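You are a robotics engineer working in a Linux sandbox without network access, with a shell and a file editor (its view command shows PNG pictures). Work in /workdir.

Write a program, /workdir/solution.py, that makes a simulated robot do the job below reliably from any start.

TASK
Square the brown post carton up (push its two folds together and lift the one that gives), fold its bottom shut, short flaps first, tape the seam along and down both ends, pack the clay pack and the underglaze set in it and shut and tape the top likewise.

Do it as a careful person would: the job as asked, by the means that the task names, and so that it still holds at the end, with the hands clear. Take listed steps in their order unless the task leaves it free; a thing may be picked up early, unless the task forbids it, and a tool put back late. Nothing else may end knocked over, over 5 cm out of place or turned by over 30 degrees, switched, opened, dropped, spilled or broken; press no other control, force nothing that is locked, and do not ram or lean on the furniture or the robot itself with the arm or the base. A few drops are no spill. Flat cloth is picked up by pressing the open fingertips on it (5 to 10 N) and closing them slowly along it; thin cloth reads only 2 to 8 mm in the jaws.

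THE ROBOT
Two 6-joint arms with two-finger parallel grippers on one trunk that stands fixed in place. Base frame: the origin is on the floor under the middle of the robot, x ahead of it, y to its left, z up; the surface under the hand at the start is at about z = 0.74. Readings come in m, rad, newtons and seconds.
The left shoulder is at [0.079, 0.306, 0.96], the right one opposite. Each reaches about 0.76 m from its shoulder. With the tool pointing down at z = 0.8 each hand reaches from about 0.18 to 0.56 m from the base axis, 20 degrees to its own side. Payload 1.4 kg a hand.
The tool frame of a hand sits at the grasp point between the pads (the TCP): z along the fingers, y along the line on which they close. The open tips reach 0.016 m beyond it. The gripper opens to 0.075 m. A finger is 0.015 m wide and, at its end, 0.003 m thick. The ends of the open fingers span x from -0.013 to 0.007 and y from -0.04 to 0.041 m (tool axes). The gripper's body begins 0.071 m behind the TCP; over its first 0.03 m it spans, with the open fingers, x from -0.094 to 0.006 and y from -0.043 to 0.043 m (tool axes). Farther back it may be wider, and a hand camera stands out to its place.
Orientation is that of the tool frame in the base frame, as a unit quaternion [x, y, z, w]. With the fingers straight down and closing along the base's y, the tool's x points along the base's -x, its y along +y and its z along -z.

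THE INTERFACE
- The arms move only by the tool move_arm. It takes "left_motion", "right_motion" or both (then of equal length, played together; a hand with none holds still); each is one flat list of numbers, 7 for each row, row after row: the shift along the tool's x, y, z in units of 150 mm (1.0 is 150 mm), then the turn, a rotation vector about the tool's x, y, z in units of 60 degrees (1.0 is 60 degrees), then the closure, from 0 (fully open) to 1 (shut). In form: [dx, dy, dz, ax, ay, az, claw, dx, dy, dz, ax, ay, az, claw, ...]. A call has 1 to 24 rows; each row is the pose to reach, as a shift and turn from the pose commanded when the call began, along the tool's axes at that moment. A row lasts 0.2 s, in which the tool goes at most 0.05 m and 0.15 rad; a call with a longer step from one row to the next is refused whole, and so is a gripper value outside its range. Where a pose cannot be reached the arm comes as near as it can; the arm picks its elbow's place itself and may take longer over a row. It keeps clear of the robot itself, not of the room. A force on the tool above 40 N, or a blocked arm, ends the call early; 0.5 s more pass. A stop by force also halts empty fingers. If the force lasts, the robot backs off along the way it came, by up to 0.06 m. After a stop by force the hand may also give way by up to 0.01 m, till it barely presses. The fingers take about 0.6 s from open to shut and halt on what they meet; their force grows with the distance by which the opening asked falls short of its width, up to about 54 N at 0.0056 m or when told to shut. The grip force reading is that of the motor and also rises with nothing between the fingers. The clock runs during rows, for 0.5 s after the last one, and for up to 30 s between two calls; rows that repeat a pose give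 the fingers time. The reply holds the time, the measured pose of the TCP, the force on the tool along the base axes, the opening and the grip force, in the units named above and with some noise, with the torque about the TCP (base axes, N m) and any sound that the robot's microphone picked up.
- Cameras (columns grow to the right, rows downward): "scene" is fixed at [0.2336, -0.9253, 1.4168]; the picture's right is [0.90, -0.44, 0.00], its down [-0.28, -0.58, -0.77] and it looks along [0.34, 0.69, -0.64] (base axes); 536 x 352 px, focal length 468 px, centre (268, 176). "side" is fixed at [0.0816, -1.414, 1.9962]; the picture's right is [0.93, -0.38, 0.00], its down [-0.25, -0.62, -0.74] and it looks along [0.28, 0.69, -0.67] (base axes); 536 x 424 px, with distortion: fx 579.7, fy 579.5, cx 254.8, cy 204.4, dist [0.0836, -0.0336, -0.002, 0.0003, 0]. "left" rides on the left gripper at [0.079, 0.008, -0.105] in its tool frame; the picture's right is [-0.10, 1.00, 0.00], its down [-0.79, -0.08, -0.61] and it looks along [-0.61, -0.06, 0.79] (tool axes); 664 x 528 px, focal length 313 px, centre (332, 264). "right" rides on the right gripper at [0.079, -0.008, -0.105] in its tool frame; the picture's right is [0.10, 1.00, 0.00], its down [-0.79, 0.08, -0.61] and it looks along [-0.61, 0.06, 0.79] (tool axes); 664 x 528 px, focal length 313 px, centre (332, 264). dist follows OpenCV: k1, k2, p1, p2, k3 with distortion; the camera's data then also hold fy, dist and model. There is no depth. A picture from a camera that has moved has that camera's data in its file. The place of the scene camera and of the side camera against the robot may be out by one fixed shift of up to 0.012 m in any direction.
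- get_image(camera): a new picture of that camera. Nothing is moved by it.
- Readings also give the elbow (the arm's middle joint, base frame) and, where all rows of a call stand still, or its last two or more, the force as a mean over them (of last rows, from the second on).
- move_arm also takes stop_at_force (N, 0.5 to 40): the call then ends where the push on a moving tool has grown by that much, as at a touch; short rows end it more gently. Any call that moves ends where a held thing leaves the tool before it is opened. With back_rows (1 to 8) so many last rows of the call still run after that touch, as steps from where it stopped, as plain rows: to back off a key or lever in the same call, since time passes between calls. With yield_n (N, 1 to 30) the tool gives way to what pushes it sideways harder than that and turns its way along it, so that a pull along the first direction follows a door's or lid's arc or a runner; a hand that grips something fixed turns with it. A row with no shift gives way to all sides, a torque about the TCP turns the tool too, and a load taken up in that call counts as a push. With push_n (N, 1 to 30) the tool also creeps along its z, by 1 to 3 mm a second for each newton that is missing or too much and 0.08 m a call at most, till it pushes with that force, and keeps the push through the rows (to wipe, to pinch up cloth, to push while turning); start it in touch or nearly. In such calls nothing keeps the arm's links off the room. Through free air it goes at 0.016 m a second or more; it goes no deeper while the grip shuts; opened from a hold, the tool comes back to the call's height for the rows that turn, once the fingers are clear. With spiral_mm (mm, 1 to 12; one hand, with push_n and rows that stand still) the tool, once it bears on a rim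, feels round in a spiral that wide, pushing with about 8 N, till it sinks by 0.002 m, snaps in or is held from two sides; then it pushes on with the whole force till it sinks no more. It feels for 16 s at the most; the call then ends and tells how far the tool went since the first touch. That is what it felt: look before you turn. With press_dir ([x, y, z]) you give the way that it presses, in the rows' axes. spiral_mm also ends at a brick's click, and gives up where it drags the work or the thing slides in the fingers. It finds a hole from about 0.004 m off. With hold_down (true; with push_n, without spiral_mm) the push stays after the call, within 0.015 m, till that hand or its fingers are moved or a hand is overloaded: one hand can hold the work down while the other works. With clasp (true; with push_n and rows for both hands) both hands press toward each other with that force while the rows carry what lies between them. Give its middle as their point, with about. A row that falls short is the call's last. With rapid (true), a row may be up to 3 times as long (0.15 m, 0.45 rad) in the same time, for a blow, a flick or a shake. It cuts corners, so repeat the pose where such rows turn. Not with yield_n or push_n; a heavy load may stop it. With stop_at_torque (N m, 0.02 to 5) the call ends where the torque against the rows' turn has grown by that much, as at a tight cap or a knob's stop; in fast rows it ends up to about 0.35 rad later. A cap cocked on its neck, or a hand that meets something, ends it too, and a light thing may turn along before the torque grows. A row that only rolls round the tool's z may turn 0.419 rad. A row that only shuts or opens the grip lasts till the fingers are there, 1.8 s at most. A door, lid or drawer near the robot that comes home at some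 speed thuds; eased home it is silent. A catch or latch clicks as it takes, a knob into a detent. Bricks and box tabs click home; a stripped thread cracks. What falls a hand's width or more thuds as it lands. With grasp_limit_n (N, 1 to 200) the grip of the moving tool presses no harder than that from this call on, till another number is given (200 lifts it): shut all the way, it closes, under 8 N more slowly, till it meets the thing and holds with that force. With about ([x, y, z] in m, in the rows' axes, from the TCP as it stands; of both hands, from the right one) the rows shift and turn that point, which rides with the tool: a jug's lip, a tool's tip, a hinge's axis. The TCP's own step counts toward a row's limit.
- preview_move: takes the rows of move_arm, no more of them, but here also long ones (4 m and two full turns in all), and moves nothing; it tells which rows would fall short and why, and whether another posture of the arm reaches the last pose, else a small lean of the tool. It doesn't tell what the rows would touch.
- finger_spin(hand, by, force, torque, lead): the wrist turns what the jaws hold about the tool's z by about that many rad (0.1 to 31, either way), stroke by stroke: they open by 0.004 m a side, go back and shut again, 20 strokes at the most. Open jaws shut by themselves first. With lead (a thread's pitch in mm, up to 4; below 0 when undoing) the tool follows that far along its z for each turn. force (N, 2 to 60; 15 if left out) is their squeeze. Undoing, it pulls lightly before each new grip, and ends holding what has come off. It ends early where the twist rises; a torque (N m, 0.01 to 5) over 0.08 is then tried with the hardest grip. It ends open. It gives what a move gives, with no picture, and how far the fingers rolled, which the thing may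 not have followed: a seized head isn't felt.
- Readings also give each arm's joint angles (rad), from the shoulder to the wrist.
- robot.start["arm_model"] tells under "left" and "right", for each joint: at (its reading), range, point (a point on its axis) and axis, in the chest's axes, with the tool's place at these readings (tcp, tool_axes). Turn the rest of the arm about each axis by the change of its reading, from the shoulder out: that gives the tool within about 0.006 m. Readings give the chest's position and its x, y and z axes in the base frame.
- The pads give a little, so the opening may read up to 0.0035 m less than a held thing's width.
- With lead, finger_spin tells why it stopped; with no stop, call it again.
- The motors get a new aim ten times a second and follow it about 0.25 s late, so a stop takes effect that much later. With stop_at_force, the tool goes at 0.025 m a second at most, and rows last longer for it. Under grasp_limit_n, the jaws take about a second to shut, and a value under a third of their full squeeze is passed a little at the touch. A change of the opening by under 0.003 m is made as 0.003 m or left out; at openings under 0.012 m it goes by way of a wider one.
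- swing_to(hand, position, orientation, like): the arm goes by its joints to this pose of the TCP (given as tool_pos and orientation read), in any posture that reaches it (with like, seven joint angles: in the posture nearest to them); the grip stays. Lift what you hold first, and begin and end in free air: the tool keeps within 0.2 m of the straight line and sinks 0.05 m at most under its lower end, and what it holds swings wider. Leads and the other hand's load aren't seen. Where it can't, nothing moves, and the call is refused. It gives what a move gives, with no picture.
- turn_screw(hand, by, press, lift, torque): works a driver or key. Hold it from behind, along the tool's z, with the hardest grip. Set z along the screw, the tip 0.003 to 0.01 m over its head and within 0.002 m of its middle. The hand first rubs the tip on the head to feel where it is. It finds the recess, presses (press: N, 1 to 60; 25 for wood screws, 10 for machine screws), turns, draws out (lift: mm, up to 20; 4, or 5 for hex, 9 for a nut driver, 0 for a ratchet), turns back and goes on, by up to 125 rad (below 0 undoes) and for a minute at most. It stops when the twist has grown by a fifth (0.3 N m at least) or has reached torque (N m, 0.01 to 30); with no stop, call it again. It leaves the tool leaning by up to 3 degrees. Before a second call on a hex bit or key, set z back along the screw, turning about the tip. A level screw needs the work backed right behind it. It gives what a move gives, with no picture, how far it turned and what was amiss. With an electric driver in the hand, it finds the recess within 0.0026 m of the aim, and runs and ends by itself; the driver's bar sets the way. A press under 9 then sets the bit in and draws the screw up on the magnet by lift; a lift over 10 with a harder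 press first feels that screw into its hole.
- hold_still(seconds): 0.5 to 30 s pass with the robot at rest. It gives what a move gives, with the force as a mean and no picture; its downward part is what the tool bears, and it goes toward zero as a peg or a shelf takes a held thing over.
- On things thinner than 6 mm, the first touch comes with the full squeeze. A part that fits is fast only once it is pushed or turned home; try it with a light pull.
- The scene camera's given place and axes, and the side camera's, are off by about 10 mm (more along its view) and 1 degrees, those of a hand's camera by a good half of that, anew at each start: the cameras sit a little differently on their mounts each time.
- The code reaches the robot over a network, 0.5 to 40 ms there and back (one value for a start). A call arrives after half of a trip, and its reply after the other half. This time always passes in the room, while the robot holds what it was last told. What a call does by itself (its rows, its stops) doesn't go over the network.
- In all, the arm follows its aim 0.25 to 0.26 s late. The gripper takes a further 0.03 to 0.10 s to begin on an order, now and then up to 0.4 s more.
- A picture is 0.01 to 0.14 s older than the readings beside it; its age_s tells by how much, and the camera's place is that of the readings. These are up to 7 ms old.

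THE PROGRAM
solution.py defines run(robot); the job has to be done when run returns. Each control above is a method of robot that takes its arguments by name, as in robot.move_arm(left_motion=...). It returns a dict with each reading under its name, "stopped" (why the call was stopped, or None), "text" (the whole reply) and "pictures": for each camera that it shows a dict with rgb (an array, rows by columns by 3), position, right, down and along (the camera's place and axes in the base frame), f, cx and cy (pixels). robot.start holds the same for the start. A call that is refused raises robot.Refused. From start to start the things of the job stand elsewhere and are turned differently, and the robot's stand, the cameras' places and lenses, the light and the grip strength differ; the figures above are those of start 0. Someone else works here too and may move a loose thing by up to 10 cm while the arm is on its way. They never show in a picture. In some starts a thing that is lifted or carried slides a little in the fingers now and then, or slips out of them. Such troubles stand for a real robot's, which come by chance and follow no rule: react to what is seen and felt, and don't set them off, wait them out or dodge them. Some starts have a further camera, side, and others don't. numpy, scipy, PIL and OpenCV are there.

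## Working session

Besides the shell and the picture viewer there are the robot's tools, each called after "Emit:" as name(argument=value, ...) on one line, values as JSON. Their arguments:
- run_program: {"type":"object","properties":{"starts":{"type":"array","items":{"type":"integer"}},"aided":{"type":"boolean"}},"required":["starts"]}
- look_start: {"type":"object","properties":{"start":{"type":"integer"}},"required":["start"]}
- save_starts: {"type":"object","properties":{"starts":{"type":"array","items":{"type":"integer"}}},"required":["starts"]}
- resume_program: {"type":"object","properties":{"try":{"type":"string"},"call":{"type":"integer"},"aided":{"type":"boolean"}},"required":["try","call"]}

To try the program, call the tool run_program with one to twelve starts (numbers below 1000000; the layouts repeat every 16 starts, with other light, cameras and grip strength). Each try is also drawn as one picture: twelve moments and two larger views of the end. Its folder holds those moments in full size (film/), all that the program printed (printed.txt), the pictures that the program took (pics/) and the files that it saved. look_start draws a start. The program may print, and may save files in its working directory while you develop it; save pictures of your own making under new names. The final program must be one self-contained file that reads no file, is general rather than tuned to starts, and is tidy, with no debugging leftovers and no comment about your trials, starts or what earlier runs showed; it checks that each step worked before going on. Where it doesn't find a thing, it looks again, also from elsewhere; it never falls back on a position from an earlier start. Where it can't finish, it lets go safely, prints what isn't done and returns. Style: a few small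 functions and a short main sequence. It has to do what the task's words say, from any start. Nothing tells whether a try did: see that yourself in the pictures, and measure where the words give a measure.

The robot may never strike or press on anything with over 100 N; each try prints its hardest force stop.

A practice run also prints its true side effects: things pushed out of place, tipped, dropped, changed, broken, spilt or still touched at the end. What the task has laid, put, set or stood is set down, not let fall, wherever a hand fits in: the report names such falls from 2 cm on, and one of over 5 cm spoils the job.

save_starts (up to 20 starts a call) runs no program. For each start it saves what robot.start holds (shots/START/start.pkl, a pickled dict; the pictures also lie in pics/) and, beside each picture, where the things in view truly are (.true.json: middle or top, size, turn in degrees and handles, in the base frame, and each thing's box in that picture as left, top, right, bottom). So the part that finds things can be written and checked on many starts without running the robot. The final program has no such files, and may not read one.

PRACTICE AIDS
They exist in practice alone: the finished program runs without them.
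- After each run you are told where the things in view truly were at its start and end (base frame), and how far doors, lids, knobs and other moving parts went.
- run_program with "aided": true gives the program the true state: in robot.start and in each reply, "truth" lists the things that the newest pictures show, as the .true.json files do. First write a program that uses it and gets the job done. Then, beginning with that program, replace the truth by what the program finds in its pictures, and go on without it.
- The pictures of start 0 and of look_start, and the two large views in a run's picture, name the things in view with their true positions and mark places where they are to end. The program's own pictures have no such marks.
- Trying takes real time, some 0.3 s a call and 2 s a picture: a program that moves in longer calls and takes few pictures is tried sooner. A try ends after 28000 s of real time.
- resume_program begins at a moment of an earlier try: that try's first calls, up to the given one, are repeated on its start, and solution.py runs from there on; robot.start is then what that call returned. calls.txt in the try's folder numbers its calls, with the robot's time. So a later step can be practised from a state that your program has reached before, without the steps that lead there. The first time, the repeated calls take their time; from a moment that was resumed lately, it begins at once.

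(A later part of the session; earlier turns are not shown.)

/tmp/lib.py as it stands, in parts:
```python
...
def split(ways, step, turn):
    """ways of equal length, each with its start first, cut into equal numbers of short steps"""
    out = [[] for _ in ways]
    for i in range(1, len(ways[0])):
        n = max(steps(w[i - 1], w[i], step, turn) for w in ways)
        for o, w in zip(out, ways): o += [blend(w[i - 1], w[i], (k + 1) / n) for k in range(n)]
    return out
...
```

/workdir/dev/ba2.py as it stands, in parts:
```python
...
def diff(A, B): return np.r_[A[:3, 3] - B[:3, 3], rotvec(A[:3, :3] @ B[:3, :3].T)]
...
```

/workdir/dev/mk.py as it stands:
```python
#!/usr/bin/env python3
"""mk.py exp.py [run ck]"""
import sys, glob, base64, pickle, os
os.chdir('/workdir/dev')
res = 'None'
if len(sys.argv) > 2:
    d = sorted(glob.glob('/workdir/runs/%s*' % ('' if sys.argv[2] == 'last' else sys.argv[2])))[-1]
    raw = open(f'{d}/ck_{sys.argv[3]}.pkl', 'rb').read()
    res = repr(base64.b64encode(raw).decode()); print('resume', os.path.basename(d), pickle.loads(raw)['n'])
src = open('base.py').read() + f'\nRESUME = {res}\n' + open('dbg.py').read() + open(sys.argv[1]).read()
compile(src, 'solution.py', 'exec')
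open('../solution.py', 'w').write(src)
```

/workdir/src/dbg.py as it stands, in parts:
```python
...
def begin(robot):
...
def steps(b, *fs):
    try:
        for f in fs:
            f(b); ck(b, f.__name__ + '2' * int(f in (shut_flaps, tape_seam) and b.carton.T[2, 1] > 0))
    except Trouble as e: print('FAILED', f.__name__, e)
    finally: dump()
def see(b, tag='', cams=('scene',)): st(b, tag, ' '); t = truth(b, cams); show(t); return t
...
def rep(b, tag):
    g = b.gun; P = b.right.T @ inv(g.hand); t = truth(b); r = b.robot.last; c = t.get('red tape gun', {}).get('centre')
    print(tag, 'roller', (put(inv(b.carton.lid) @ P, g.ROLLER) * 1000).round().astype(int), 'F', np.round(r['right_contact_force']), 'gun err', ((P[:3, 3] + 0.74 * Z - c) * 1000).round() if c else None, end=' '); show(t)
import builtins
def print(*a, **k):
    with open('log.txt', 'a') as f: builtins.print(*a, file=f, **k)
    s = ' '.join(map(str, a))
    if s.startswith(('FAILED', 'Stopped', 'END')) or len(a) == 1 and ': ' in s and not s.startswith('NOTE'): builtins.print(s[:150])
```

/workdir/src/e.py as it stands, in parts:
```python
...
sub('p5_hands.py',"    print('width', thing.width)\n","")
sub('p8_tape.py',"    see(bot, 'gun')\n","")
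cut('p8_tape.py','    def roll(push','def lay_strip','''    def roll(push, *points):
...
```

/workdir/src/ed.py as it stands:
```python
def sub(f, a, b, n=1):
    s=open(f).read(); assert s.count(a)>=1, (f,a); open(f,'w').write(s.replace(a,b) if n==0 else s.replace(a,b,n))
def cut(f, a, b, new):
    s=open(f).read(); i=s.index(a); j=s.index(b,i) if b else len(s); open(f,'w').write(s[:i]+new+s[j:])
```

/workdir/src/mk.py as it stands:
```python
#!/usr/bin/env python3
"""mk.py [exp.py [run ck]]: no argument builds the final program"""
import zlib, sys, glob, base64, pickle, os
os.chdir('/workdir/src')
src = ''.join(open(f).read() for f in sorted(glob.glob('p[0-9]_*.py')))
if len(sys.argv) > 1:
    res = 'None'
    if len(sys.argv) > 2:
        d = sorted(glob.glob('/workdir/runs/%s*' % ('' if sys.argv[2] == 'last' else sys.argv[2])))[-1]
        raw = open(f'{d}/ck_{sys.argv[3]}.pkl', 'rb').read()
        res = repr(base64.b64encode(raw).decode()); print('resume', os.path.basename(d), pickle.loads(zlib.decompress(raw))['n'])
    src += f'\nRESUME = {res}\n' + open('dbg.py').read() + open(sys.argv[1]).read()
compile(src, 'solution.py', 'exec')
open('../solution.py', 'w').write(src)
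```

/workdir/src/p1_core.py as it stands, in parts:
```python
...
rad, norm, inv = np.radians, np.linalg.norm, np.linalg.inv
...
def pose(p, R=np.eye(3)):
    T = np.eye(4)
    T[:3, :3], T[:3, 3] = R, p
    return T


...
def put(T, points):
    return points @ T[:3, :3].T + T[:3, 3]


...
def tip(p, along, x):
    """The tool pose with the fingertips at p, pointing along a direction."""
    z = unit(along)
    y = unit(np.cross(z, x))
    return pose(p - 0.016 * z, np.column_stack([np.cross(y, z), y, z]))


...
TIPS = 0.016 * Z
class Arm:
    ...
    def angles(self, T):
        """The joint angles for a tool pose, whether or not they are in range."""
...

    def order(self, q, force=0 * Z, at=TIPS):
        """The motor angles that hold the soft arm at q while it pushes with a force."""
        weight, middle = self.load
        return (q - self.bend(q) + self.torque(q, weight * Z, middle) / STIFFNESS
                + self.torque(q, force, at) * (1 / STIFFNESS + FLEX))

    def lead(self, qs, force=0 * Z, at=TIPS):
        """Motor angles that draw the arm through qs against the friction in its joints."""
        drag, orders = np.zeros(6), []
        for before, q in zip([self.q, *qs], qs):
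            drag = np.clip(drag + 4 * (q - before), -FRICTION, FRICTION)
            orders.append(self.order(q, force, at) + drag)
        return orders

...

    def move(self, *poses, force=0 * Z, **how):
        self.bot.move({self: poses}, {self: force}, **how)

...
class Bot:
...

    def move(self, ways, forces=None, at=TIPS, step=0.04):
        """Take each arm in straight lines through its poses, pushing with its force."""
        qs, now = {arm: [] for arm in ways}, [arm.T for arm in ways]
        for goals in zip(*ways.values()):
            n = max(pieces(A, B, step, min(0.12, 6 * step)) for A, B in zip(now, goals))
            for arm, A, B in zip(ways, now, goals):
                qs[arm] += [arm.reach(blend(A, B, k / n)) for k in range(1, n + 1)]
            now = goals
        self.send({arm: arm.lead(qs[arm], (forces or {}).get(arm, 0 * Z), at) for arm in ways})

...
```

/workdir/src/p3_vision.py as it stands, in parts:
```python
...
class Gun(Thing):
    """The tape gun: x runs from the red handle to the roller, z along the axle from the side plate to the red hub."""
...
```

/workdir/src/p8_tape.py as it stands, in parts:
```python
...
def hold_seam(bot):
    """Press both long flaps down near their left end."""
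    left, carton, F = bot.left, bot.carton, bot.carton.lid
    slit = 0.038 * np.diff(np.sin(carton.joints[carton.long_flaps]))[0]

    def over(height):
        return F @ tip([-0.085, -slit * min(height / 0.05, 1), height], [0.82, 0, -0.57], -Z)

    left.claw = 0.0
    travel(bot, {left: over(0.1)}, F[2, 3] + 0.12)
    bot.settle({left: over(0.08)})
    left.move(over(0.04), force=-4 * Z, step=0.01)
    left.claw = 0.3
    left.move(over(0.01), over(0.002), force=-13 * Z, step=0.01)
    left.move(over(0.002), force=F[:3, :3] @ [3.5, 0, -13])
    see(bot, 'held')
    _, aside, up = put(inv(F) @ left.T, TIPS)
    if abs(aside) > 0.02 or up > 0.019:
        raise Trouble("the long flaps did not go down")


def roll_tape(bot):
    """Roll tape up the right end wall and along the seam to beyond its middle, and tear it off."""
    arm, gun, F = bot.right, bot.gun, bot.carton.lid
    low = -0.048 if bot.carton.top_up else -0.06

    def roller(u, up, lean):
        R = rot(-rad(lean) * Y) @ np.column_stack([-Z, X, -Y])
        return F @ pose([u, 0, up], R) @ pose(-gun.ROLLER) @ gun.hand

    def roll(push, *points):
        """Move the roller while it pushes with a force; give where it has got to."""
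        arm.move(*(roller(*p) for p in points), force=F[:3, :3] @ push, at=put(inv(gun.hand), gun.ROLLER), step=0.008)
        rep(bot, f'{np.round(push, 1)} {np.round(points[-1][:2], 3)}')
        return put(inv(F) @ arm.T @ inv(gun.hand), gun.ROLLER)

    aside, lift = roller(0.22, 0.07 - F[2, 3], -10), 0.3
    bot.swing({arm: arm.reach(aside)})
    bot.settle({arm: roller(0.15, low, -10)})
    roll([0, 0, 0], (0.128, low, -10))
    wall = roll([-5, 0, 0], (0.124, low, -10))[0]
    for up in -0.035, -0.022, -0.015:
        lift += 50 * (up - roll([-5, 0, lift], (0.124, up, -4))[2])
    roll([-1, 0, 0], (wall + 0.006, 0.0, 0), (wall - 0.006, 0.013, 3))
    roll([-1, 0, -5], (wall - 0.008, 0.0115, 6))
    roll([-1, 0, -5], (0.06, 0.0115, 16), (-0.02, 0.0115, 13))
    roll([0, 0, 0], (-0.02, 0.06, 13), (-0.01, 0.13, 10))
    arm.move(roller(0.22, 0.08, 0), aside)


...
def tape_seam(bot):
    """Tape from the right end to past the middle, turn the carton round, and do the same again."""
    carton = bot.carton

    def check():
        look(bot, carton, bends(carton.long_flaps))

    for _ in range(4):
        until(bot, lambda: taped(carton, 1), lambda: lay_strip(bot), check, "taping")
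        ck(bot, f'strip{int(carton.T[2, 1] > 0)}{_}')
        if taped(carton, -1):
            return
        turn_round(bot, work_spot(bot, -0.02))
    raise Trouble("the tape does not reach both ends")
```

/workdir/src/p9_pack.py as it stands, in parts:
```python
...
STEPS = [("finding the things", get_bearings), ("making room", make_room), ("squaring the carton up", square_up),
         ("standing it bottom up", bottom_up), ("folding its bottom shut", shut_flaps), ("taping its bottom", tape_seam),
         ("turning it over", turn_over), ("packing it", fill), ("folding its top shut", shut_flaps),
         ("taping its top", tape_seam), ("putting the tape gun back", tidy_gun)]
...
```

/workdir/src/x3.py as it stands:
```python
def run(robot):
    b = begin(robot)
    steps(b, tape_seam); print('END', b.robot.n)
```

View /workdir/v/a.png

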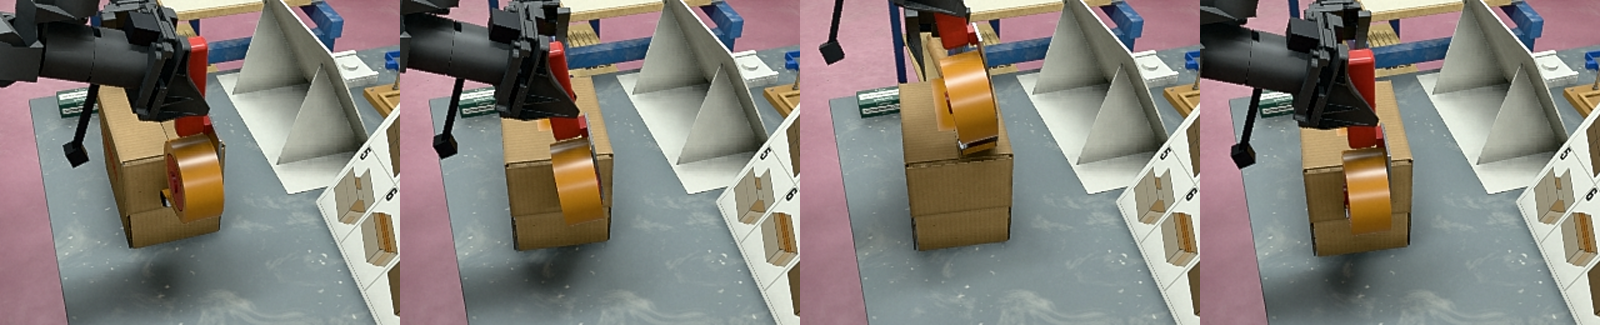

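```bash
cd /workdir/src; python3 - <<'E'
from ed import *
f='p1_core.py'
sub(f, """    def order(self, q, force=0 * Z, at=TIPS):
        \"\"\"The motor angles that hold the soft arm at q while it pushes with a force.\"\"\"
        weight, middle = self.load
""", """    def order(self, q, force=0 * Z):
        \"\"\"The motor angles that hold the soft arm at q while its fingertips, or the tape gun's roller, push with a force.\"\"\"
        weight, middle = self.load
        at = put(inv(self.holds.hand), Gun.ROLLER) if isinstance(self.holds, Gun) else TIPS
""")
sub(f, "def lead(self, qs, force=0 * Z, at=TIPS):", "def lead(self, qs, force=0 * Z):")
sub(f, "self.order(q, force, at) + drag", "self.order(q, force) + drag")
sub(f, "def move(self, ways, forces=None, at=TIPS, step=0.04):", "def move(self, ways, forces=None, step=0.04):")
sub(f, ".get(arm, 0 * Z), at) for", ".get(arm, 0 * Z)) for")
sub(f, """    def move(self, *poses, force=0 * Z, **how):
        self.bot.move({self: poses}, {self: force}, **how)""", """    def move(self, *poses, force=0 * Z, step=0.04):
        self.bot.move({self: poses}, {self: force}, step)""")
f='p8_tape.py'
cut(f, "    left.move(over(0.04), force", "    see(bot, 'held')", """    left.move(over(0.04), force=-5.5 * spring, step=0.01)
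    left.claw = 0.3
    left.move(over(0.01), over(0.002), force=-18 * spring, step=0.01)
    left.move(over(0.002), force=-13 * Z)
""")
sub(f, "    slit = 0.038 * np.diff(np.sin(carton.joints[carton.long_flaps]))[0]\n", """    angles = np.minimum(carton.joints[carton.long_flaps], np.pi / 2)
    slit, spring = 0.038 * np.diff(np.sin(angles))[0], np.cos(angles.mean()) * Z
""")
sub(f, "    arm, gun, F = bot.right, bot.gun, bot.carton.lid\n    low = -0.048 if bot.carton.top_up else -0.06\n", "    (left, arm), gun, F = bot.arms, bot.gun, bot.carton.lid\n    hold, low = left.T, -0.048 if bot.carton.top_up else -0.06\n")
cut(f, """        \"\"\"Move the roller while""", "        rep(bot", """        \"\"\"Move the roller while it pushes with a force that the left hand takes up; give where it has got to.\"\"\"
        forces = {arm: F[:3, :3] @ push, left: F[:3, :3] @ [-0.7 * push[0], 0, -13]}
        bot.move({arm: [roller(*p) for p in points], left: [hold] * len(points)}, forces, step=0.008)
""")
cut(f, "    roll([0, 0, 0], (0.128", "    roll([-1, 0, -5], (0.06", """    roll([0, 0, 0], (0.128, low, -10))
    wall = roll([-4, 0, 0], (0.12, low, -10))[0]
    for up in -0.035, -0.022, -0.015:
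        lift += 50 * (up - roll([-4, 0, lift], (wall, up, -4))[2])
    roll([-1, 0, 0], (wall + 0.006, 0.0, 0), (wall - 0.006, 0.013, 3))
    roll([-1, 0, -5], (wall - 0.008, 0.0115, 6))
""")
sub(f, 'check, "taping")', 'check, "taping", 6)')
sub('dbg.py', "'gun err'", "'L', (put(b.left.T, TIPS) * 1000).round().astype(int), np.round(r['left_contact_force']).astype(int), 'gun err'")
E
python3 mk.py x3.py 061_start5 one
```

```text
resume 061_start5 230
```

Emit:
resume_program(try="061_start5", call=230, aided=true)

```text
start 5: the program ran to its end; ended at 978 s after 428 calls; force stops 0; side effects: none; picture: runs/069_start5/film.png
truly, at the start (base frame, m): brown post carton middle [0.422, -0.138, 0.742], turned -101.0 degrees; clay pack middle [0.401, 0.082, 0.757], turned 168.0 degrees; brown post carton inside top [0.378, -0.129, 0.818], turned -101.0 degrees; underglaze set middle [0.43, 0.246, 0.758], turned 173.0 degrees; brown post carton front bottom flap middle [0.334, -0.121, 0.742], turned to 0.0 degrees (shut 90.0, open 0.0); brown post carton left bottom flap middle [0.345, -0.087, 0.748], turned to 0.0 degrees (shut 90.0, open 0.0); brown post carton back bottom flap middle [0.305, -0.268, 0.751], turned to 0.0 degrees (shut 90.0, open 0.0); brown post carton right bottom flap middle [0.303, -0.303, 0.744], turned to -0.0 degrees (shut 90.0, open 0.0); brown post carton left wall middle [0.428, -0.103, 0.748], turned to 2.0 degrees (shut 90.0, open 0.0); brown post carton back wall middle [0.393, -0.285, 0.751], turned to 178.0 degrees (shut 90.0, open 0.0); brown post carton right wall middle [0.386, -0.32, 0.744], turned to 2.0 degrees (shut 90.0, open 0.0); brown post carton left top flap middle [0.512, -0.12, 0.748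], turned to 0.0 degrees (shut 90.0, open 0.0); brown post carton front top flap middle [0.509, -0.155, 0.742], turned to 0.0 degrees (shut 90.0, open 0.0); brown post carton back top flap middle [0.48, -0.302, 0.751], turned to 0.0 degrees (shut 90.0, open 0.0); brown post carton right top flap middle [0.469, -0.336, 0.744], turned to -0.0 degrees (shut 90.0, open 0.0)
truly, at the end (base frame, m): brown post carton middle [0.511, -0.018, 0.866], turned 82.0 degrees; clay pack middle [0.359, 0.301, 0.757], turned 180.0 degrees; brown post carton inside top [0.435, -0.007, 0.911], turned 82.0 degrees; underglaze set middle [0.499, 0.301, 0.758], turned -180.0 degrees; brown post carton left bottom flap middle [0.425, -0.078, 0.913], turned to 90.0 degrees (shut 90.0, open 0.0); brown post carton left wall middle [0.419, -0.116, 0.866], turned to 89.1 degrees (shut 90.0, open 0.0); brown post carton right bottom flap middle [0.445, 0.067, 0.913], turned to 90.0 degrees (shut 90.0, open 0.0); brown post carton right wall middle [0.451, 0.105, 0.866], turned to 89.1 degrees (shut 90.0, open 0.0); brown post carton back bottom flap middle [0.397, 0.001, 0.917], turned to 90.3 degrees (shut 90.0, open 0.0); brown post carton back wall middle [0.359, 0.007, 0.866], turned to 90.9 degrees (shut 90.0, open 0.0); brown post carton left top flap middle [0.419, -0.116, 0.782], turned to -0.0 degrees (shut 90.0, open 0.0); brown post carton front bottom flap middle [0.473, -0.012, 0.917], turned to 90.3 degrees (shut 90.0, open 0.0); brown post carton right top flap middle [0.452, 0.105, 0.782], turned to -0.0 degrees (shut 90.0, open 0.0); brown post carton back top flap middle [0.36, 0.007, 0.778], turned to 0.6 degrees (shut 90.0, open 0.0); red tape gun middle [0.472, -0.45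, 0.769], turned 26.0 degrees
truly, parts that move: brown post carton front bottom flap turns from 90 (shut) to 0 (open) degrees: 0 at the start, 0 to 90.3 on the way, 90.3 at the end; brown post carton left bottom flap turns from 90 (shut) to 0 (open) degrees: 0 at the start, 0 to 90.1 on the way, 90 at the end; brown post carton back bottom flap turns from 90 (shut) to 0 (open) degrees: 0 at the start, 0 to 90.3 on the way, 90.3 at the end; brown post carton right bottom flap turns from 90 (shut) to 0 (open) degrees: -0 at the start, -0 to 90.1 on the way, 90 at the end; brown post carton left wall turns from 90 (shut) to 0 (open) degrees: 2 at the start, 2 to 90.6 on the way, 89.1 at the end; brown post carton back wall turns from 90 (shut) to 0 (open) degrees: 178 at the start, 89.4 to 178 on the way, 90.9 at the end; brown post carton right wall turns from 90 (shut) to 0 (open) degrees: 2 at the start, 2 to 90.6 on the way, 89.1 at the end; brown post carton left top flap turns from 90 (shut) to 0 (open) degrees: 0 at the start, 0 to 0 on the way, -0 at the end
taping: stopped in row 18 (right hand): the held thing left the tool; the commanded pose is now the measured one
taping: stopped in row 1 (right hand): the held thing left the tool; the commanded pose is now the measured one
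taping: stopped in row 24 (right hand): the held thing left the tool; the commanded pose is now the measured one
END 658
```

```bash
cd /workdir; cat runs/069*/log.txt | sed 's/bb=90 fb=90 lb=90 rb=90//; s/  */ /g; s/gun err/g/; s/roller//' | cut -c1-140 | grep -v '^fit.*tape g'
```

```text
CK short 230 t 0
held L [449 64 178] F[-3 0 10] R [ 280 -501 309] F[0 0 0] lw=90 | [0.366, -0.017, 0.866] y-90 t90 
NOTE 285 stopped in row 18 (right hand): the held thing left the tool; the commanded pose is now the measured one
taping: stopped in row 18 (right hand): the held thing left the tool; the commanded pose is now the measured one
fit 295 carton 1 f0.96 s0.71 [451 -15 127] y-90 err [ 6 -5 1] y -90.0 [90 55 90 56 91 0 0 0 0]
 true bb=53 fb=53 lb=88 rb=88 lw=89 | [0.368, -0.011, 0.866] y-90 t90 
CK short_295 295 t 453
found 3 tape gun [ 562. -393. 29.] y 111.0 up [0. 0. 1.] true [0.558, -0.391, 0.769] 111.0 0
LEAN ('right', 305) (19.5, 0.5, [0.61, -0.47, 0.13], [-20.0, 77.0, 14.0, 90.0, 90.0, 48.0])
LEAN ('right', 307) (17.2, 0.5, [0.61, -0.47, 0.08], [-20.0, 82.0, 14.0, 85.0, 90.0, 49.0])
LEAN ('right', 308) (17.2, 0.5, [0.61, -0.47, 0.08], [-20.0, 82.0, 14.0, 85.0, 90.0, 49.0])
LEAN ('right', 309) (17.2, 0.5, [0.61, -0.47, 0.08], [-20.0, 82.0, 14.0, 85.0, 90.0, 49.0])
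LEAN ('right', 310) (17.2, 0.5, [0.61, -0.47, 0.08], [-20.0, 82.0, 14.0, 85.0, 90.0, 49.0])
LEAN ('right', 311) (15.9, 0.4, [0.61, -0.47, 0.03], [-20.0, 86.0, 14.0, 81.0, 90.0, 49.0])
LEAN ('right', 312) (15.9, 0.4, [0.61, -0.47, 0.03], [-20.0, 86.0, 14.0, 81.0, 90.0, 49.0])
LEAN ('right', 313) (15.9, 0.4, [0.61, -0.47, 0.03], [-20.0, 86.0, 14.0, 81.0, 90.0, 49.0])
LEAN ('right', 314) (15.9, 0.4, [0.61, -0.47, 0.03], [-20.0, 86.0, 14.0, 81.0, 90.0, 49.0])
held L [447 70 178] F[-1 -1 14] R [ 280 -500 310] F[ 1 -1 2] lw=89 | [0.369, -0.011, 0.866] y-90 t90 
[0 0 0] [ 0.128 -0.06 ]  [129 -6 -68] F [-2. -0. -5.] L [447 69 178] [ 0 0 15] g [-7. -0. -3.] lw=89 | [0.369, -0.011, 0.866] y-90 t90 
[-4 0 0] [ 0.12 -0.06]  [114 -6 -65] F [-0. -3. -4.] L [444 63 178] [ 1 0 14] g [-9. 3. -4.] lw=89 | [0.37, -0.01, 0.867] y-89 t90 
[-4. 0. 0.3] [ 0.114 -0.035]  [105 -2 -36] F [-2. -5. -6.] L [446 62 180] [ 2 0 12] g [-8. 3. -4.] lw=89 | [0.37, -0.002, 0.873] y-89 t90 
[-4. 0. 0.4] [ 0.114 -0.022]  [105 0 -23] F [-1. -4. -6.] L [444 62 180] [ 2 0 15] g [-8. 3. -4.] lw=89 | [0.37, -0.004, 0.872] y-89 t90 
[-4. 0. 0.4] [ 0.114 -0.015]  [104 2 -13] F [-2. -5. -6.] L [446 62 180] [ 1 0 14] g [-8. 3. -5.] lw=89 | [0.37, -0.002, 0.873] y-89 t90 
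[-1 0 0] [0.108 0.013]  [91 -1 12] F [-1. -1. -6.] L [446 68 178] [-1 0 14] g [-7. -0. -6.] lw=89 | [0.37, -0.01, 0.866] y-89 t90 
[-1 0 -5] [0.106 0.012]  [92 -7 6] F [-2. -2. -2.] L [447 68 177] [-1 0 14] g [-7. -0. -5.] lw=89 | [0.37, -0.011, 0.866] y-89 t90 
[-1 0 -5] [-0.02 0.012]  [-33 -2 5] F [-0. -4. -3.] L [446 68 178] [ 1 -1 14] g [-6. -0. -5.] lw=89 | [0.37, -0.01, 0.866] y-89 t90 
[0 0 0] [-0.01 0.13]  [-16 16 129] F [ 0. 0. -5.] L [447 71 178] [ 0 0 13] g [-3. -4. -6.] lw=89 | [0.37, -0.01, 0.866] y-89 t90 
NOTE 382 stopped in row 1 (right hand): the held thing left the tool; the commanded pose is now the measured one
taping: stopped in row 1 (right hand): the held thing left the tool; the commanded pose is now the measured one
fit 393 carton 1 f0.97 s0.66 [454 -6 127] y-90 err [ 7 -6 1] y -90.0 [91 56 90 57 90 0 0 0 0]
 true bb=53 fb=53 lb=88 rb=88 lw=89 | [0.371, 0.0, 0.866] y-90 t90 
CK short_393 393 t 605
found 3 tape gun [ 487. -516. 29.] y 60.0 up [0. 0. 1.] true [0.481, -0.514, 0.769] 59.0 0
held L [452 81 178] F[ 2 0 12] R [ 280 -501 311] F[1 0 0] lw=89 | [0.371, 0.0, 0.866] y-90 t90 
[0 0 0] [ 0.128 -0.06 ]  [128 -3 -64] F [-3. -2. -5.] L [453 81 178] [ 1 0 14] g [ 6. 0. -5.] lw=89 | [0.371, 0.0, 0.866] y-90 t90 
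[-4 0 0] [ 0.12 -0.06]  [114 -4 -63] F [-1. -4. -4.] L [448 73 178] [ 0 1 13] g [ 6. 3. -4.] lw=89 | [0.371, 0.002, 0.868] y-89 t90 
NOTE 462 heard: rip
[-4. 0. 0.3] [ 0.114 -0.035]  [105 0 -34] F [-1. -6. -6.] L [450 73 181] [ 0 1 12] g [ 7. 3. -5.] lw=89 | [0.371, 0.009, 0.873] y-89 t90 
[-4. 0. 0.3] [ 0.114 -0.022]  [105 1 -22] F [-2. -4. -5.] L [449 74 180] [ 0 0 13] g [ 6. 3. -5.] lw=89 | [0.371, 0.009, 0.873] y-89 t90 
[-4. 0. 0.3] [ 0.114 -0.015]  [103 4 -10] F [-1. -3. -4.] L [450 75 180] [ 0 1 13] g [ 6. 3. -5.] lw=89 | [0.372, 0.009, 0.873] y-89 t90 
[-1 0 0] [0.108 0.013]  [90 1 17] F [-2. -2. -6.] L [450 79 178] [-1 0 13] g [ 7. -1. -4.] lw=89 | [0.372, 0.0, 0.866] y-89 t90 
NOTE 470 heard: snap, rip
[-1 0 -5] [0.106 0.012]  [92 -7 5] F [-2. -2. -2.] L [451 79 178] [-1 -1 13] g [ 7. -0. -6.] lw=89 | [0.371, 0.0, 0.866] y-89 t90 
NOTE 472 heard: rip, rip, rip
[-1 0 -5] [-0.02 0.012]  [-32 -5 4] F [-2. -6. -3.] L [452 80 178] [ 0 -1 14] g [ 8. 0. -6.] lw=89 | [0.371, 0.0, 0.866] y-89 t90 
NOTE 474 heard: snap
[0 0 0] [-0.01 0.13]  [-15 24 133] F [-1. -0. -6.] L [451 80 178] [ 2 -1 14] g [11. -3. -6.] lw=89 | [0.371, 0.0, 0.866] y-89 t90 
fit 494 carton 1 f0.95 s0.65 [453 -4 127] y-89 err [ 6 -5 1] y -89.0 [90 93 90 99 90 0 0 0 0]
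 true lw=89 | [0.371, 0.0, 0.866] y-89 t90 
CK short_494 494 t 757
held L [451 83 178] F[ 0 0 15] R [ 278 -501 309] F[ 0 0 -1] lw=89 | [0.371, 0.0, 0.866] y-89 t90 
[0 0 0] [ 0.128 -0.06 ]  [128 -4 -65] F [-2. -1. -6.] L [451 83 178] [ 0 0 15] g [ 4. 1. -5.] lw=89 | [0.371, 0.0, 0.866] y-89 t90 
[-4 0 0] [ 0.12 -0.06]  [113 -3 -62] F [-2. -5. -5.] L [450 76 179] [-1 0 14] g [ 3. 3. -4.] lw=89 | [0.372, 0.003, 0.868] y-89 t90 
NOTE 528 heard: rip
[-4. 0. 0.3] [ 0.113 -0.035]  [105 -2 -35] F [-2. -5. -6.] L [449 75 180] [ 0 0 13] g [ 3. 3. -4.] lw=89 | [0.372, 0.009, 0.873] y-89 t90 
[-4. 0. 0.3] [ 0.113 -0.022]  [105 1 -23] F [-1. -3. -6.] L [448 75 179] [ 0 1 13] g [ 3. 2. -5.] lw=89 | [0.372, 0.009, 0.873] y-89 t90 
[-4. 0. 0.3] [ 0.113 -0.015]  [103 2 -13] F [-1. -4. -6.] L [448 75 180] [-1 1 13] g [ 4. 2. -6.] lw=89 | [0.372, 0.01, 0.874] y-89 t90 
[-1 0 0] [0.107 0.013]  [90 2 15] F [-1. -1. -7.] L [451 81 178] [-1 0 13] g [ 4. -1. -5.] lw=89 | [0.372, 0.0, 0.866] y-89 t90 
NOTE 536 heard: rip
[-1 0 -5] [0.105 0.012]  [91 -6 5] F [-2. -2. -1.] L [451 81 178] [ 1 0 14] g [ 4. -0. -6.] lw=89 | [0.372, 0.0, 0.866] y-89 t90 
NOTE 538 heard: rip, rip, rip
[-1 0 -5] [-0.02 0.012]  [-31 -5 4] F [-1. -3. -2.] L [451 82 177] [ 0 -1 14] g [ 5. 0. -7.] lw=89 | [0.372, 0.001, 0.866] y-89 t90 
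NOTE 540 heard: snap
[0 0 0] [-0.01 0.13]  [-14 22 134] F [-2. -1. -6.] L [452 83 177] [ 2 -1 16] g [ 8. -4. -6.] lw=89 | [0.372, 0.001, 0.866] y-89 t90 
fit 559 carton 1 f0.95 s0.66 [454 -2 127] y-89 err [ 6 -4 1] y -89.0 [90 93 90 93 90 0 0 0 0]
 true lw=89 | [0.372, 0.0, 0.866] y-89 t90 
CK strip00 559 t 846
fit 576 carton 1 f0.95 s0.57 [444 -10 127] y-4 err [ 6 -5 1] y -3.0 [90 93 90 93 90 0 0 0 0]
 true lw=89 | [0.434, -0.081, 0.866] y-3 t90 
fit 593 carton 1 f0.96 s0.59 [441 -12 127] y81 err [ 7 -5 1] y 81.0 [90 93 90 93 90 0 0 0 0]
 true lw=89 | [0.51, -0.019, 0.866] y81 t90 
CK short_593 593 t 890
held L [453 75 177] F[ 1 1 13] R [ 279 -500 307] F[-1 1 -1] lw=89 | [0.51, -0.018, 0.866] y81 t90 
[0 0 0] [ 0.128 -0.06 ]  [130 -4 -66] F [-1. -1. -6.] L [455 75 178] [-2 0 13] g [ 7. -1. 0.] lw=89 | [0.51, -0.018, 0.866] y81 t90 
[-4 0 0] [ 0.12 -0.06]  [114 -2 -62] F [-2. -4. -5.] L [451 67 178] [ 2 0 13] g [7. 3. 1.] lw=89 | [0.511, -0.018, 0.867] y81 t90 
NOTE 631 heard: rip
[-4. 0. 0.3] [ 0.114 -0.035]  [106 0 -34] F [-2. -6. -6.] L [449 66 179] [ 2 0 14] g [ 7. 3. -1.] lw=89 | [0.512, -0.012, 0.871] y82 t90 
NOTE 633 heard: rip
[-4. 0. 0.3] [ 0.114 -0.022]  [104 3 -19] F [-2. -5. -5.] L [450 67 180] [-1 0 13] g [ 7. 3. -0.] lw=89 | [0.512, -0.01, 0.872] y82 t90 
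[-4. 0. 0.1] [ 0.114 -0.015]  [104 3 -13] F [-2. -5. -6.] L [450 66 179] [ 1 1 13] g [ 6. 2. -1.] lw=89 | [0.512, -0.01, 0.873] y82 t90 
[-1 0 0] [0.108 0.013]  [88 1 16] F [-1. -2. -4.] L [452 72 178] [-1 -1 13] g [ 8. 0. -1.] lw=89 | [0.511, -0.018, 0.866] y82 t90 
NOTE 639 heard: rip
[-1 0 -5] [0.106 0.012]  [88 -5 9] F [-1. -2. 0.] L [451 73 177] [-1 -1 14] g [ 8. 1. -1.] lw=89 | [0.511, -0.018, 0.866] y82 t90 
NOTE 641 heard: rip, rip, rip
[-1 0 -5] [-0.02 0.012]  [-32 -1 9] F [-2. -5. -4.] L [455 73 178] [-2 0 14] g [ 9. 1. -1.] lw=89 | [0.511, -0.018, 0.866] y82 t90 
NOTE 643 heard: snap
[0 0 0] [-0.01 0.13]  [-17 30 134] F [2. 5. 0.] L [454 75 178] [ 2 -1 15] g [10. -2. -1.] lw=89 | [0.511, -0.018, 0.866] y82 t90 
NOTE 647 heard: thud
NOTE 647 stopped in row 24 (right hand): the held thing left the tool; the commanded pose is now the measured one
taping: stopped in row 24 (right hand): the held thing left the tool; the commanded pose is now the measured one
fit 658 carton 1 f0.96 s0.60 [442 -11 127] y82 err [ 6 -4 1] y 82.0 [89 84 90 84 90 0 0 0 0]
 true lw=89 | [0.511, -0.018, 0.866] y82 t90 
CK strip01 658 t 978
CK tape_seam 658 t 978
END 658
```

```bash
cd /workdir/src; python3 - <<'E'
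from ed import *
f='p8_tape.py'
sub(f, "tip([-0.085, -slit", "tip([-0.068, -slit")
sub(f, "(-0.02, 0.0115, 13))", "(-0.008, 0.0115, 13))")
sub(f, "(-0.02, 0.06, 13), (-0.01, 0.13, 10)", "(-0.012, 0.06, 12), (0, 0.13, 10)")
E
cat > x3.py <<'E'
def run(robot):
    b = begin(robot)
    steps(b, *[s for _, s in STEPS][5:]); print('END', b.robot.n)
E
python3 mk.py x3.py 061_start5 one
```

```text
resume 061_start5 230
```

Emit:
resume_program(try="061_start5", call=230, aided=true)

```text
start 5: the program ran to its end; ended at 958 s after 437 calls; force stops 2, the hardest at 48 N; side effects: none; picture: runs/070_start5/film.png
truly, at the start (base frame, m): brown post carton middle [0.422, -0.138, 0.742], turned -101.0 degrees; clay pack middle [0.401, 0.082, 0.757], turned 168.0 degrees; brown post carton inside top [0.378, -0.129, 0.818], turned -101.0 degrees; underglaze set middle [0.43, 0.246, 0.758], turned 173.0 degrees; brown post carton front bottom flap middle [0.334, -0.121, 0.742], turned to 0.0 degrees (shut 90.0, open 0.0); brown post carton left bottom flap middle [0.345, -0.087, 0.748], turned to 0.0 degrees (shut 90.0, open 0.0); brown post carton back bottom flap middle [0.305, -0.268, 0.751], turned to 0.0 degrees (shut 90.0, open 0.0); brown post carton right bottom flap middle [0.303, -0.303, 0.744], turned to -0.0 degrees (shut 90.0, open 0.0); brown post carton left wall middle [0.428, -0.103, 0.748], turned to 2.0 degrees (shut 90.0, open 0.0); brown post carton back wall middle [0.393, -0.285, 0.751], turned to 178.0 degrees (shut 90.0, open 0.0); brown post carton right wall middle [0.386, -0.32, 0.744], turned to 2.0 degrees (shut 90.0, open 0.0); brown post carton left top flap middle [0.512, -0.12, 0.748], turned to 0.0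 degrees (shut 90.0, open 0.0); brown post carton front top flap middle [0.509, -0.155, 0.742], turned to 0.0 degrees (shut 90.0, open 0.0); brown post carton back top flap middle [0.48, -0.302, 0.751], turned to 0.0 degrees (shut 90.0, open 0.0); brown post carton right top flap middle [0.469, -0.336, 0.744], turned to -0.0 degrees (shut 90.0, open 0.0)
truly, at the end (base frame, m): brown post carton middle [0.355, 0.03, 0.792], turned 89.0 degrees; clay pack middle [0.405, 0.02, 0.764], turned 89.0 degrees; underglaze set middle [0.499, 0.301, 0.758], turned -180.0 degrees; brown post carton left top flap middle [0.429, -0.084, 0.877], turned to -0.0 degrees (shut 90.0, open 0.0); brown post carton front top flap middle [0.354, 0.03, 0.881], turned to -1.4 degrees (shut 90.0, open 0.0); brown post carton left wall middle [0.429, -0.084, 0.792], turned to 90.3 degrees (shut 90.0, open 0.0); brown post carton back top flap middle [0.508, 0.025, 0.881], turned to 0.2 degrees (shut 90.0, open 0.0); brown post carton left bottom flap middle [0.43, -0.046, 0.746], turned to 89.9 degrees (shut 90.0, open 0.0); red tape gun middle [0.458, -0.474, 0.769], turned 48.0 degrees; brown post carton front bottom flap middle [0.393, 0.029, 0.742], turned to 90.2 degrees (shut 90.0, open 0.0); brown post carton right top flap middle [0.434, 0.139, 0.877], turned to -0.0 degrees (shut 90.0, open 0.0); brown post carton back wall middle [0.509, 0.025, 0.792], turned to 89.7 degrees (shut 90.0, open 0.0)
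truly, parts that move: brown post carton front bottom flap turns from 90 (shut) to 0 (open) degrees: 0 at the start, 0 to 90.3 on the way, 90.2 at the end; brown post carton left bottom flap turns from 90 (shut) to 0 (open) degrees: 0 at the start, 0 to 90.2 on the way, 89.9 at the end; brown post carton back bottom flap turns from 90 (shut) to 0 (open) degrees: 0 at the start, 0 to 90.3 on the way, 90.1 at the end; brown post carton right bottom flap turns from 90 (shut) to 0 (open) degrees: -0 at the start, -0 to 90.2 on the way, 89.9 at the end; brown post carton left wall turns from 90 (shut) to 0 (open) degrees: 2 at the start, 2 to 90.6 on the way, 90.3 at the end; brown post carton back wall turns from 90 (shut) to 0 (open) degrees: 178 at the start, 89.4 to 178 on the way, 89.7 at the end; brown post carton right wall turns from 90 (shut) to 0 (open) degrees: 2 at the start, 2 to 90.6 on the way, 90.3 at the end; brown post carton left top flap turns from 90 (shut) to 0 (open) degrees: 0 at the start, 0 to 0 on the way, -0 at the end
laying the carton down: stopped in row 7 (left hand): the arm was blocked; the commanded pose is now the measured one
packing the underglaze set: the fingers did not get round the underglaze set
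packing the underglaze set: the fingers did not get round the underglaze set
packing the underglaze set: the fingers did not get round the underglaze set
packing the underglaze set: stopped in row 1 (left hand): the force on the tool passed its limit at 48 N (the readings are from after the stop); the c
packing the underglaze set: stopped in row 1 (left hand): the force on the tool passed its limit at 44 N (the readings are from after the stop); the c
FAILED fill packing the underglaze set did not work
END 667
```

```bash
cd /workdir; cat > dev/lg.sh <<'E'
#!/bin/bash
cat /workdir/runs/$1*/log.txt | sed 's/bb=90 fb=90 lb=90 rb=90//; s/bt=90 ft=90 lt=90 rt=90//; s/  */ /g; s/gun err/g/; s/roller//; s/\[ /[/g; s/; the commanded pose.*//' | cut -c1-${2:-130}
E
chmod +x dev/lg.sh; dev/lg.sh 070 | grep -v '^fit.*tape g\|^\[0 0 0\|^LEAN'
```

```text
CK short 230 t 0
held L [448 46 177] F[-1 -1 12] R [281 -500 308] F[1 -1 1] lw=90 | [0.369, -0.017, 0.866] y-90 t90 
[-4 0 0] [0.12 -0.06]  [111 -3 -62] F [-2. -6. -5.] L [446 40 178] [0 0 11] g [5. 4. -5.] lw=90 | [0.369, -0.017, 0.866] y-90 t90 
NOTE 294 heard: rip
[-4. 0. 0.3] [0.111 -0.035]  [110 -3 -40] F [-2. -6. -8.] L [444 38 179] [1 0 12] g [6. 3. -6.] lw=90 | [0.369, -0.015, 0.868] y-9
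[-4. 0. 0.6] [0.111 -0.022]  [107 2 -20] F [-0. -4. -6.] L [444 38 179] [0 0 13] g [6. 3. -5.] lw=90 | [0.369, -0.013, 0.869] y-90
NOTE 298 heard: rip
[-4. 0. 0.5] [0.111 -0.015]  [108 1 -15] F [-1. -4. -5.] L [443 38 178] [0 0 13] g [7. 3. -6.] lw=90 | [0.369, -0.014, 0.868] y-90
[-1 0 0] [0.105 0.013]  [89 2 15] F [-2. -2. -6.] L [447 42 178] [0 -1 13] g [7. -0. -7.] lw=90 | [0.369, -0.017, 0.866] y-90 t90 
NOTE 302 heard: rip
[-1 0 -5] [0.103 0.012]  [92 -9 3] F [-1. -2. -2.] L [446 45 177] [1 -1 14] g [6. 0. -7.] lw=90 | [0.369, -0.017, 0.866] y-90 t90 
NOTE 304 heard: rip, rip, rip
[-1 0 -5] [-0.008 0.012]  [-18 -4 3] F [-3. -5. -4.] L [449 44 178] [-1 0 14] g [8. 1. -8.] lw=90 | [0.369, -0.017, 0.866] y-90 t9
NOTE 306 heard: snap
fit 326 carton 1 f0.96 s0.60 [450 -21 127] y-90 err [4 -4 1] y -90.0 [90 94 90 93 90 0 0 0 0]
 true lw=90 | [0.369, -0.017, 0.866] y-90 t90 
CK strip00 326 t 495
fit 343 carton 1 f0.95 s0.61 [445 -10 127] y-4 err [6 -6 1] y -4.0 [90 94 90 93 90 0 0 0 0]
 true lw=90 | [0.433, -0.081, 0.866] y-4 t90 
fit 360 carton 1 f0.96 s0.56 [440 -13 127] y80 err [7 -7 1] y 81.0 [90 94 90 93 90 0 0 0 0]
 true lw=90 | [0.509, -0.019, 0.866] y81 t90 
fit 377 carton 1 f0.96 s0.65 [449 -19 127] y89 err [6 -6 1] y 88.0 [90 94 90 93 90 0 0 0 0]
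 true lw=90 | [0.52, -0.015, 0.866] y88 t90 
CK short_377 377 t 559
held L [449 52 178] F[0 0 14] R [279 -498 308] F[-1 1 -1] lw=90 | [0.52, -0.015, 0.866] y88 t90 
[-4 0 0] [0.12 -0.06]  [113 -3 -61] F [-1. -6. -5.] L [447 46 178] [-1 0 12] g [6. 4. -7.] lw=90 | [0.52, -0.015, 0.866] y88 t90 
NOTE 415 heard: rip
[-4. 0. 0.3] [0.113 -0.035]  [108 -2 -39] F [-1. -5. -6.] L [446 45 179] [-1 0 12] g [7. 3. -7.] lw=90 | [0.523, -0.008, 0.869] y8
[-4. 0. 0.5] [0.113 -0.022]  [107 2 -20] F [-0. -4. -6.] L [446 44 179] [0 0 12] g [7. 3. -6.] lw=90 | [0.523, -0.008, 0.869] y89 
NOTE 419 heard: rip
[-4. 0. 0.4] [0.113 -0.015]  [106 2 -15] F [-1. -5. -6.] L [445 44 179] [1 0 13] g [7. 4. -6.] lw=90 | [0.523, -0.008, 0.869] y89 
[-1 0 0] [0.107 0.013]  [89 3 14] F [-1. -1. -6.] L [450 50 177] [-1 0 13] g [7. -1. -8.] lw=90 | [0.523, -0.011, 0.866] y89 t90 
NOTE 423 heard: rip
[-1 0 -5] [0.105 0.012]  [92 -7 2] F [-1. -2. -0.] L [447 49 178] [2 -1 14] g [8. -0. -9.] lw=90 | [0.523, -0.011, 0.866] y89 t90 
NOTE 425 heard: rip, rip, rip
[-1 0 -5] [-0.008 0.012]  [-21 -5 2] F [-2. -3. -2.] L [450 49 177] [-1 0 15] g [8. -0. -8.] lw=90 | [0.523, -0.011, 0.866] y89 t9
NOTE 427 heard: snap
fit 447 carton 1 f0.96 s0.61 [450 -15 127] y90 err [4 -5 1] y 89.0 [89 94 90 92 90 0 0 0 0]
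 true lw=90 | [0.523, -0.011, 0.866] y89 t90 
CK strip01 447 t 652
CK tape_seam 447 t 652
clasp L [420 96 127] F[0 8 2] R [420 -127 125] F[-2 -9 2] lw=90 | [0.527, -0.012, 0.866] y89 t90 
turned L [450 111 117] F[0 6 0] R [449 -111 116] F[-4 -7 1] lw=90 | [0.441, 0.008, 0.745] y90 t1 
NOTE 463 the left forearm leant on something, up to 39 N
NOTE 463 stopped in row 7 (left hand): the arm was blocked
laying the carton down: stopped in row 7 (left hand): the arm was blocked
fit 473 carton 1 f0.94 s0.61 [449 0 78] y91 err [6 -5 0] y 90.0 [89 94 90 92 90 0 0 0 0]
 true lw=90 | [0.443, 0.005, 0.742] y90 t0 
pinch 0.0024 L [279 250 310] F[1 0 1] R [353 -7 171] F[1 1 1] bt=-12 lw=90 | [0.441, 0.008, 0.744] y90 t2 
hung L [279 250 310] F[1 1 1] R [502 10 190] F[-5 -3 -2] lw=90 | [0.369, 0.023, 0.793] y90 t76 
down L [279 250 310] F[1 0 0] R [529 13 158] F[1 0 1] bt=12 lw=90 | [0.382, 0.028, 0.793] y90 t89 
fit 492 carton 1 f0.96 s0.75 [447 21 53] y88 err [7 -7 1] y 89.0 [89 94 90 92 90 0 0 0 0]
 true fb=90 lb=90 rb=90 lw=90 | [0.364, 0.03, 0.792] y89 t90 
CK turn_over 492 t 720
fit 494 clay p 1 f0.92 s0.85 [363 297 17] y1 err [4 -4 0] y 180.0 
fit 498 clay p 1 f0.97 s0.75 [366 295 13] y-0 err [7 -6 -4] y 180.0 
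above L [416 7 198] F[0 1 -3] R [278 -232 310] F[1 0 0] lw=90 | [0.364, 0.03, 0.792] y89 t90 
in L [417 10 96] F[-2 3 -2] R [278 -232 310] F[1 0 0] lw=90 | [0.355, 0.03, 0.792] y89 t90 
fit 524 carton 1 f0.96 s0.76 [437 22 53] y88 err [6 -6 1] y 89.0 [89 94 90 92 90 0 0 0 0]
 true fb=90 lb=90 rb=90 lw=90 | [0.355, 0.03, 0.792] y89 t90 
inside 0.1798076923076923
fit 528 underg 1 f0.95 s0.81 [503 296 18] y-1 err [4 -5 0] y -180.0 
fit 532 underg 1 f0.97 s0.61 [506 294 16] y1 err [7 -7 -2] y -180.0 
packing the underglaze set: the fingers did not get round the underglaze set
fit 547 carton 1 f0.95 s0.72 [437 20 53] y88 err [5 -7 1] y 89.0 [89 94 90 92 90 0 0 0 0]
 true fb=90 lb=90 rb=90 lw=90 | [0.355, 0.03, 0.792] y89 t90 
inside 0.0
found 3 underglaze set [502. 296. 18.] y -180.0 up [0. 0. 1.] true [0.499, 0.301, 0.758] -180.0 0
fit 559 underg 1 f0.96 s0.61 [505 295 17] y-179 err [6 -6 -1] y -180.0 
packing the underglaze set: the fingers did not get round the underglaze set
fit 574 carton 1 f0.96 s0.72 [437 21 53] y88 err [6 -7 1] y 89.0 [89 94 90 92 90 0 0 0 0]
 true fb=90 lb=90 rb=90 lw=90 | [0.355, 0.03, 0.792] y89 t90 
inside 0.0
found 3 underglaze set [503. 296. 18.] y 0.0 up [0. 0. 1.] true [0.499, 0.301, 0.758] -180.0 0
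fit 586 underg 1 f0.96 s0.61 [506 294 16] y1 err [7 -7 -2] y -180.0 
packing the underglaze set: the fingers did not get round the underglaze set
fit 601 carton 1 f0.96 s0.72 [436 22 53] y88 err [5 -6 1] y 89.0 [89 94 90 92 90 0 0 0 0]
 true fb=90 lb=90 rb=90 lw=90 | [0.355, 0.03, 0.792] y89 t90 
inside 0.0
found 3 underglaze set [503. 296. 18.] y 0.0 up [0. 0. 1.] true [0.499, 0.301, 0.758] -180.0 0
fit 613 underg 1 f0.97 s0.64 [505 295 16] y1 err [6 -6 -2] y -180.0 
NOTE 621 stopped in row 1 (left hand): the force on the tool passed its limit at 48 N (the readings are from after the stop)
packing the underglaze set: stopped in row 1 (left hand): the force on the tool passed its limit at 48 N (the readings are from af
fit 630 carton 1 f0.95 s0.72 [436 21 53] y88 err [5 -6 1] y 89.0 [89 94 90 92 90 0 0 0 0]
 true fb=90 lb=90 rb=90 lw=90 | [0.355, 0.03, 0.792] y89 t90 
inside 0.0
found 3 underglaze set [501. 296. 18.] y 0.0 up [0. 0. 1.] true [0.499, 0.301, 0.758] -180.0 0
fit 642 underg 1 f0.94 s0.56 [502 293 16] y0 err [3 -8 -2] y -180.0 
NOTE 650 stopped in row 1 (left hand): the force on the tool passed its limit at 44 N (the readings are from after the stop)
packing the underglaze set: stopped in row 1 (left hand): the force on the tool passed its limit at 44 N (the readings are from af
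fit 659 carton 1 f0.96 s0.70 [436 22 53] y89 err [4 -6 1] y 89.0 [89 94 90 92 90 0 0 0 0]
 true fb=90 lb=90 rb=90 lw=90 | [0.355, 0.03, 0.792] y89 t90 
inside 0.0
found 3 underglaze set [502. 296. 18.] y 0.0 up [0. 0. 1.] true [0.499, 0.301, 0.758] -180.0 0
FAILED fill packing the underglaze set did not work
END 667
```

View /workdir/runs/070_start5/film.png

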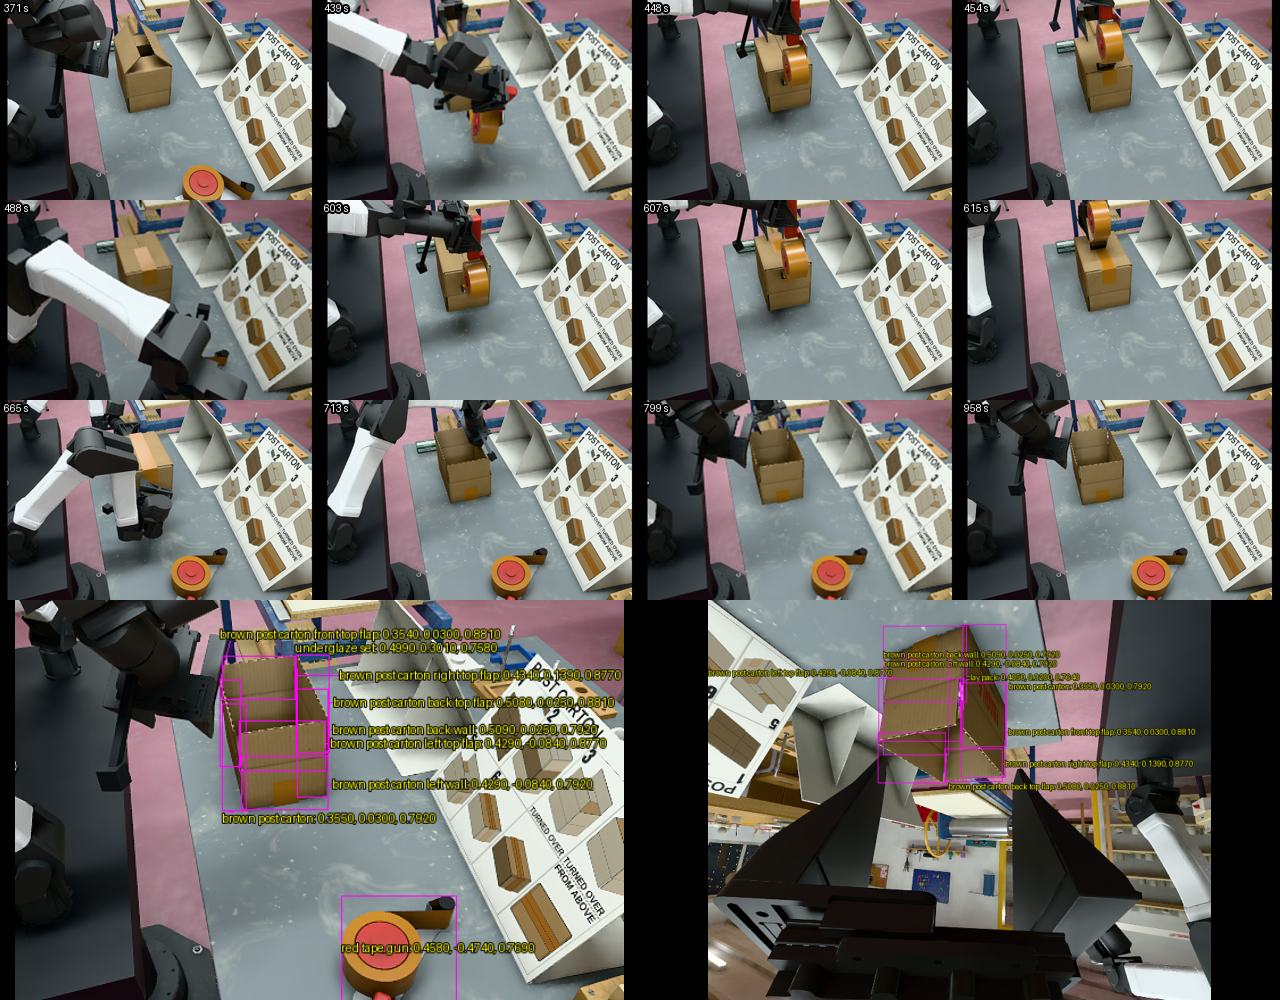

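```bash
cd /workdir; ls runs/070_start5/pics | grep png | sed -n '/^5[5-9]/p' | tr '\n' ' '; ls runs/070_start5/film; python3 - <<'E'
import cv2, numpy as np, glob
d='runs/070_start5/pics/'
fs=sorted(f for f in glob.glob(d+'*_left.png') if 555<int(f.split('/')[-1][:3])<580)
print(fs)
ims=[cv2.imread(f)[::-1,::-1] for f in fs[-3:-1]]
cv2.imwrite('v/a.png',np.hstack(ims))
E
```

```text
555_scene.png 564_scene.png 567_left.png 568_right.png 570_left.png 572_left.png 576_left.png 590_left.png 591_right.png 594_left.png 596_left.png 598_left.png 00_371s.png
01_439s.png
02_448s.png
03_454s.png
04_488s.png
05_603s.png
06_607s.png
07_615s.png
08_665s.png
09_713s.png
10_799s.png
11_958s.png
['runs/070_start5/pics/567_left.png', 'runs/070_start5/pics/570_left.png', 'runs/070_start5/pics/572_left.png', 'runs/070_start5/pics/576_left.png']
```

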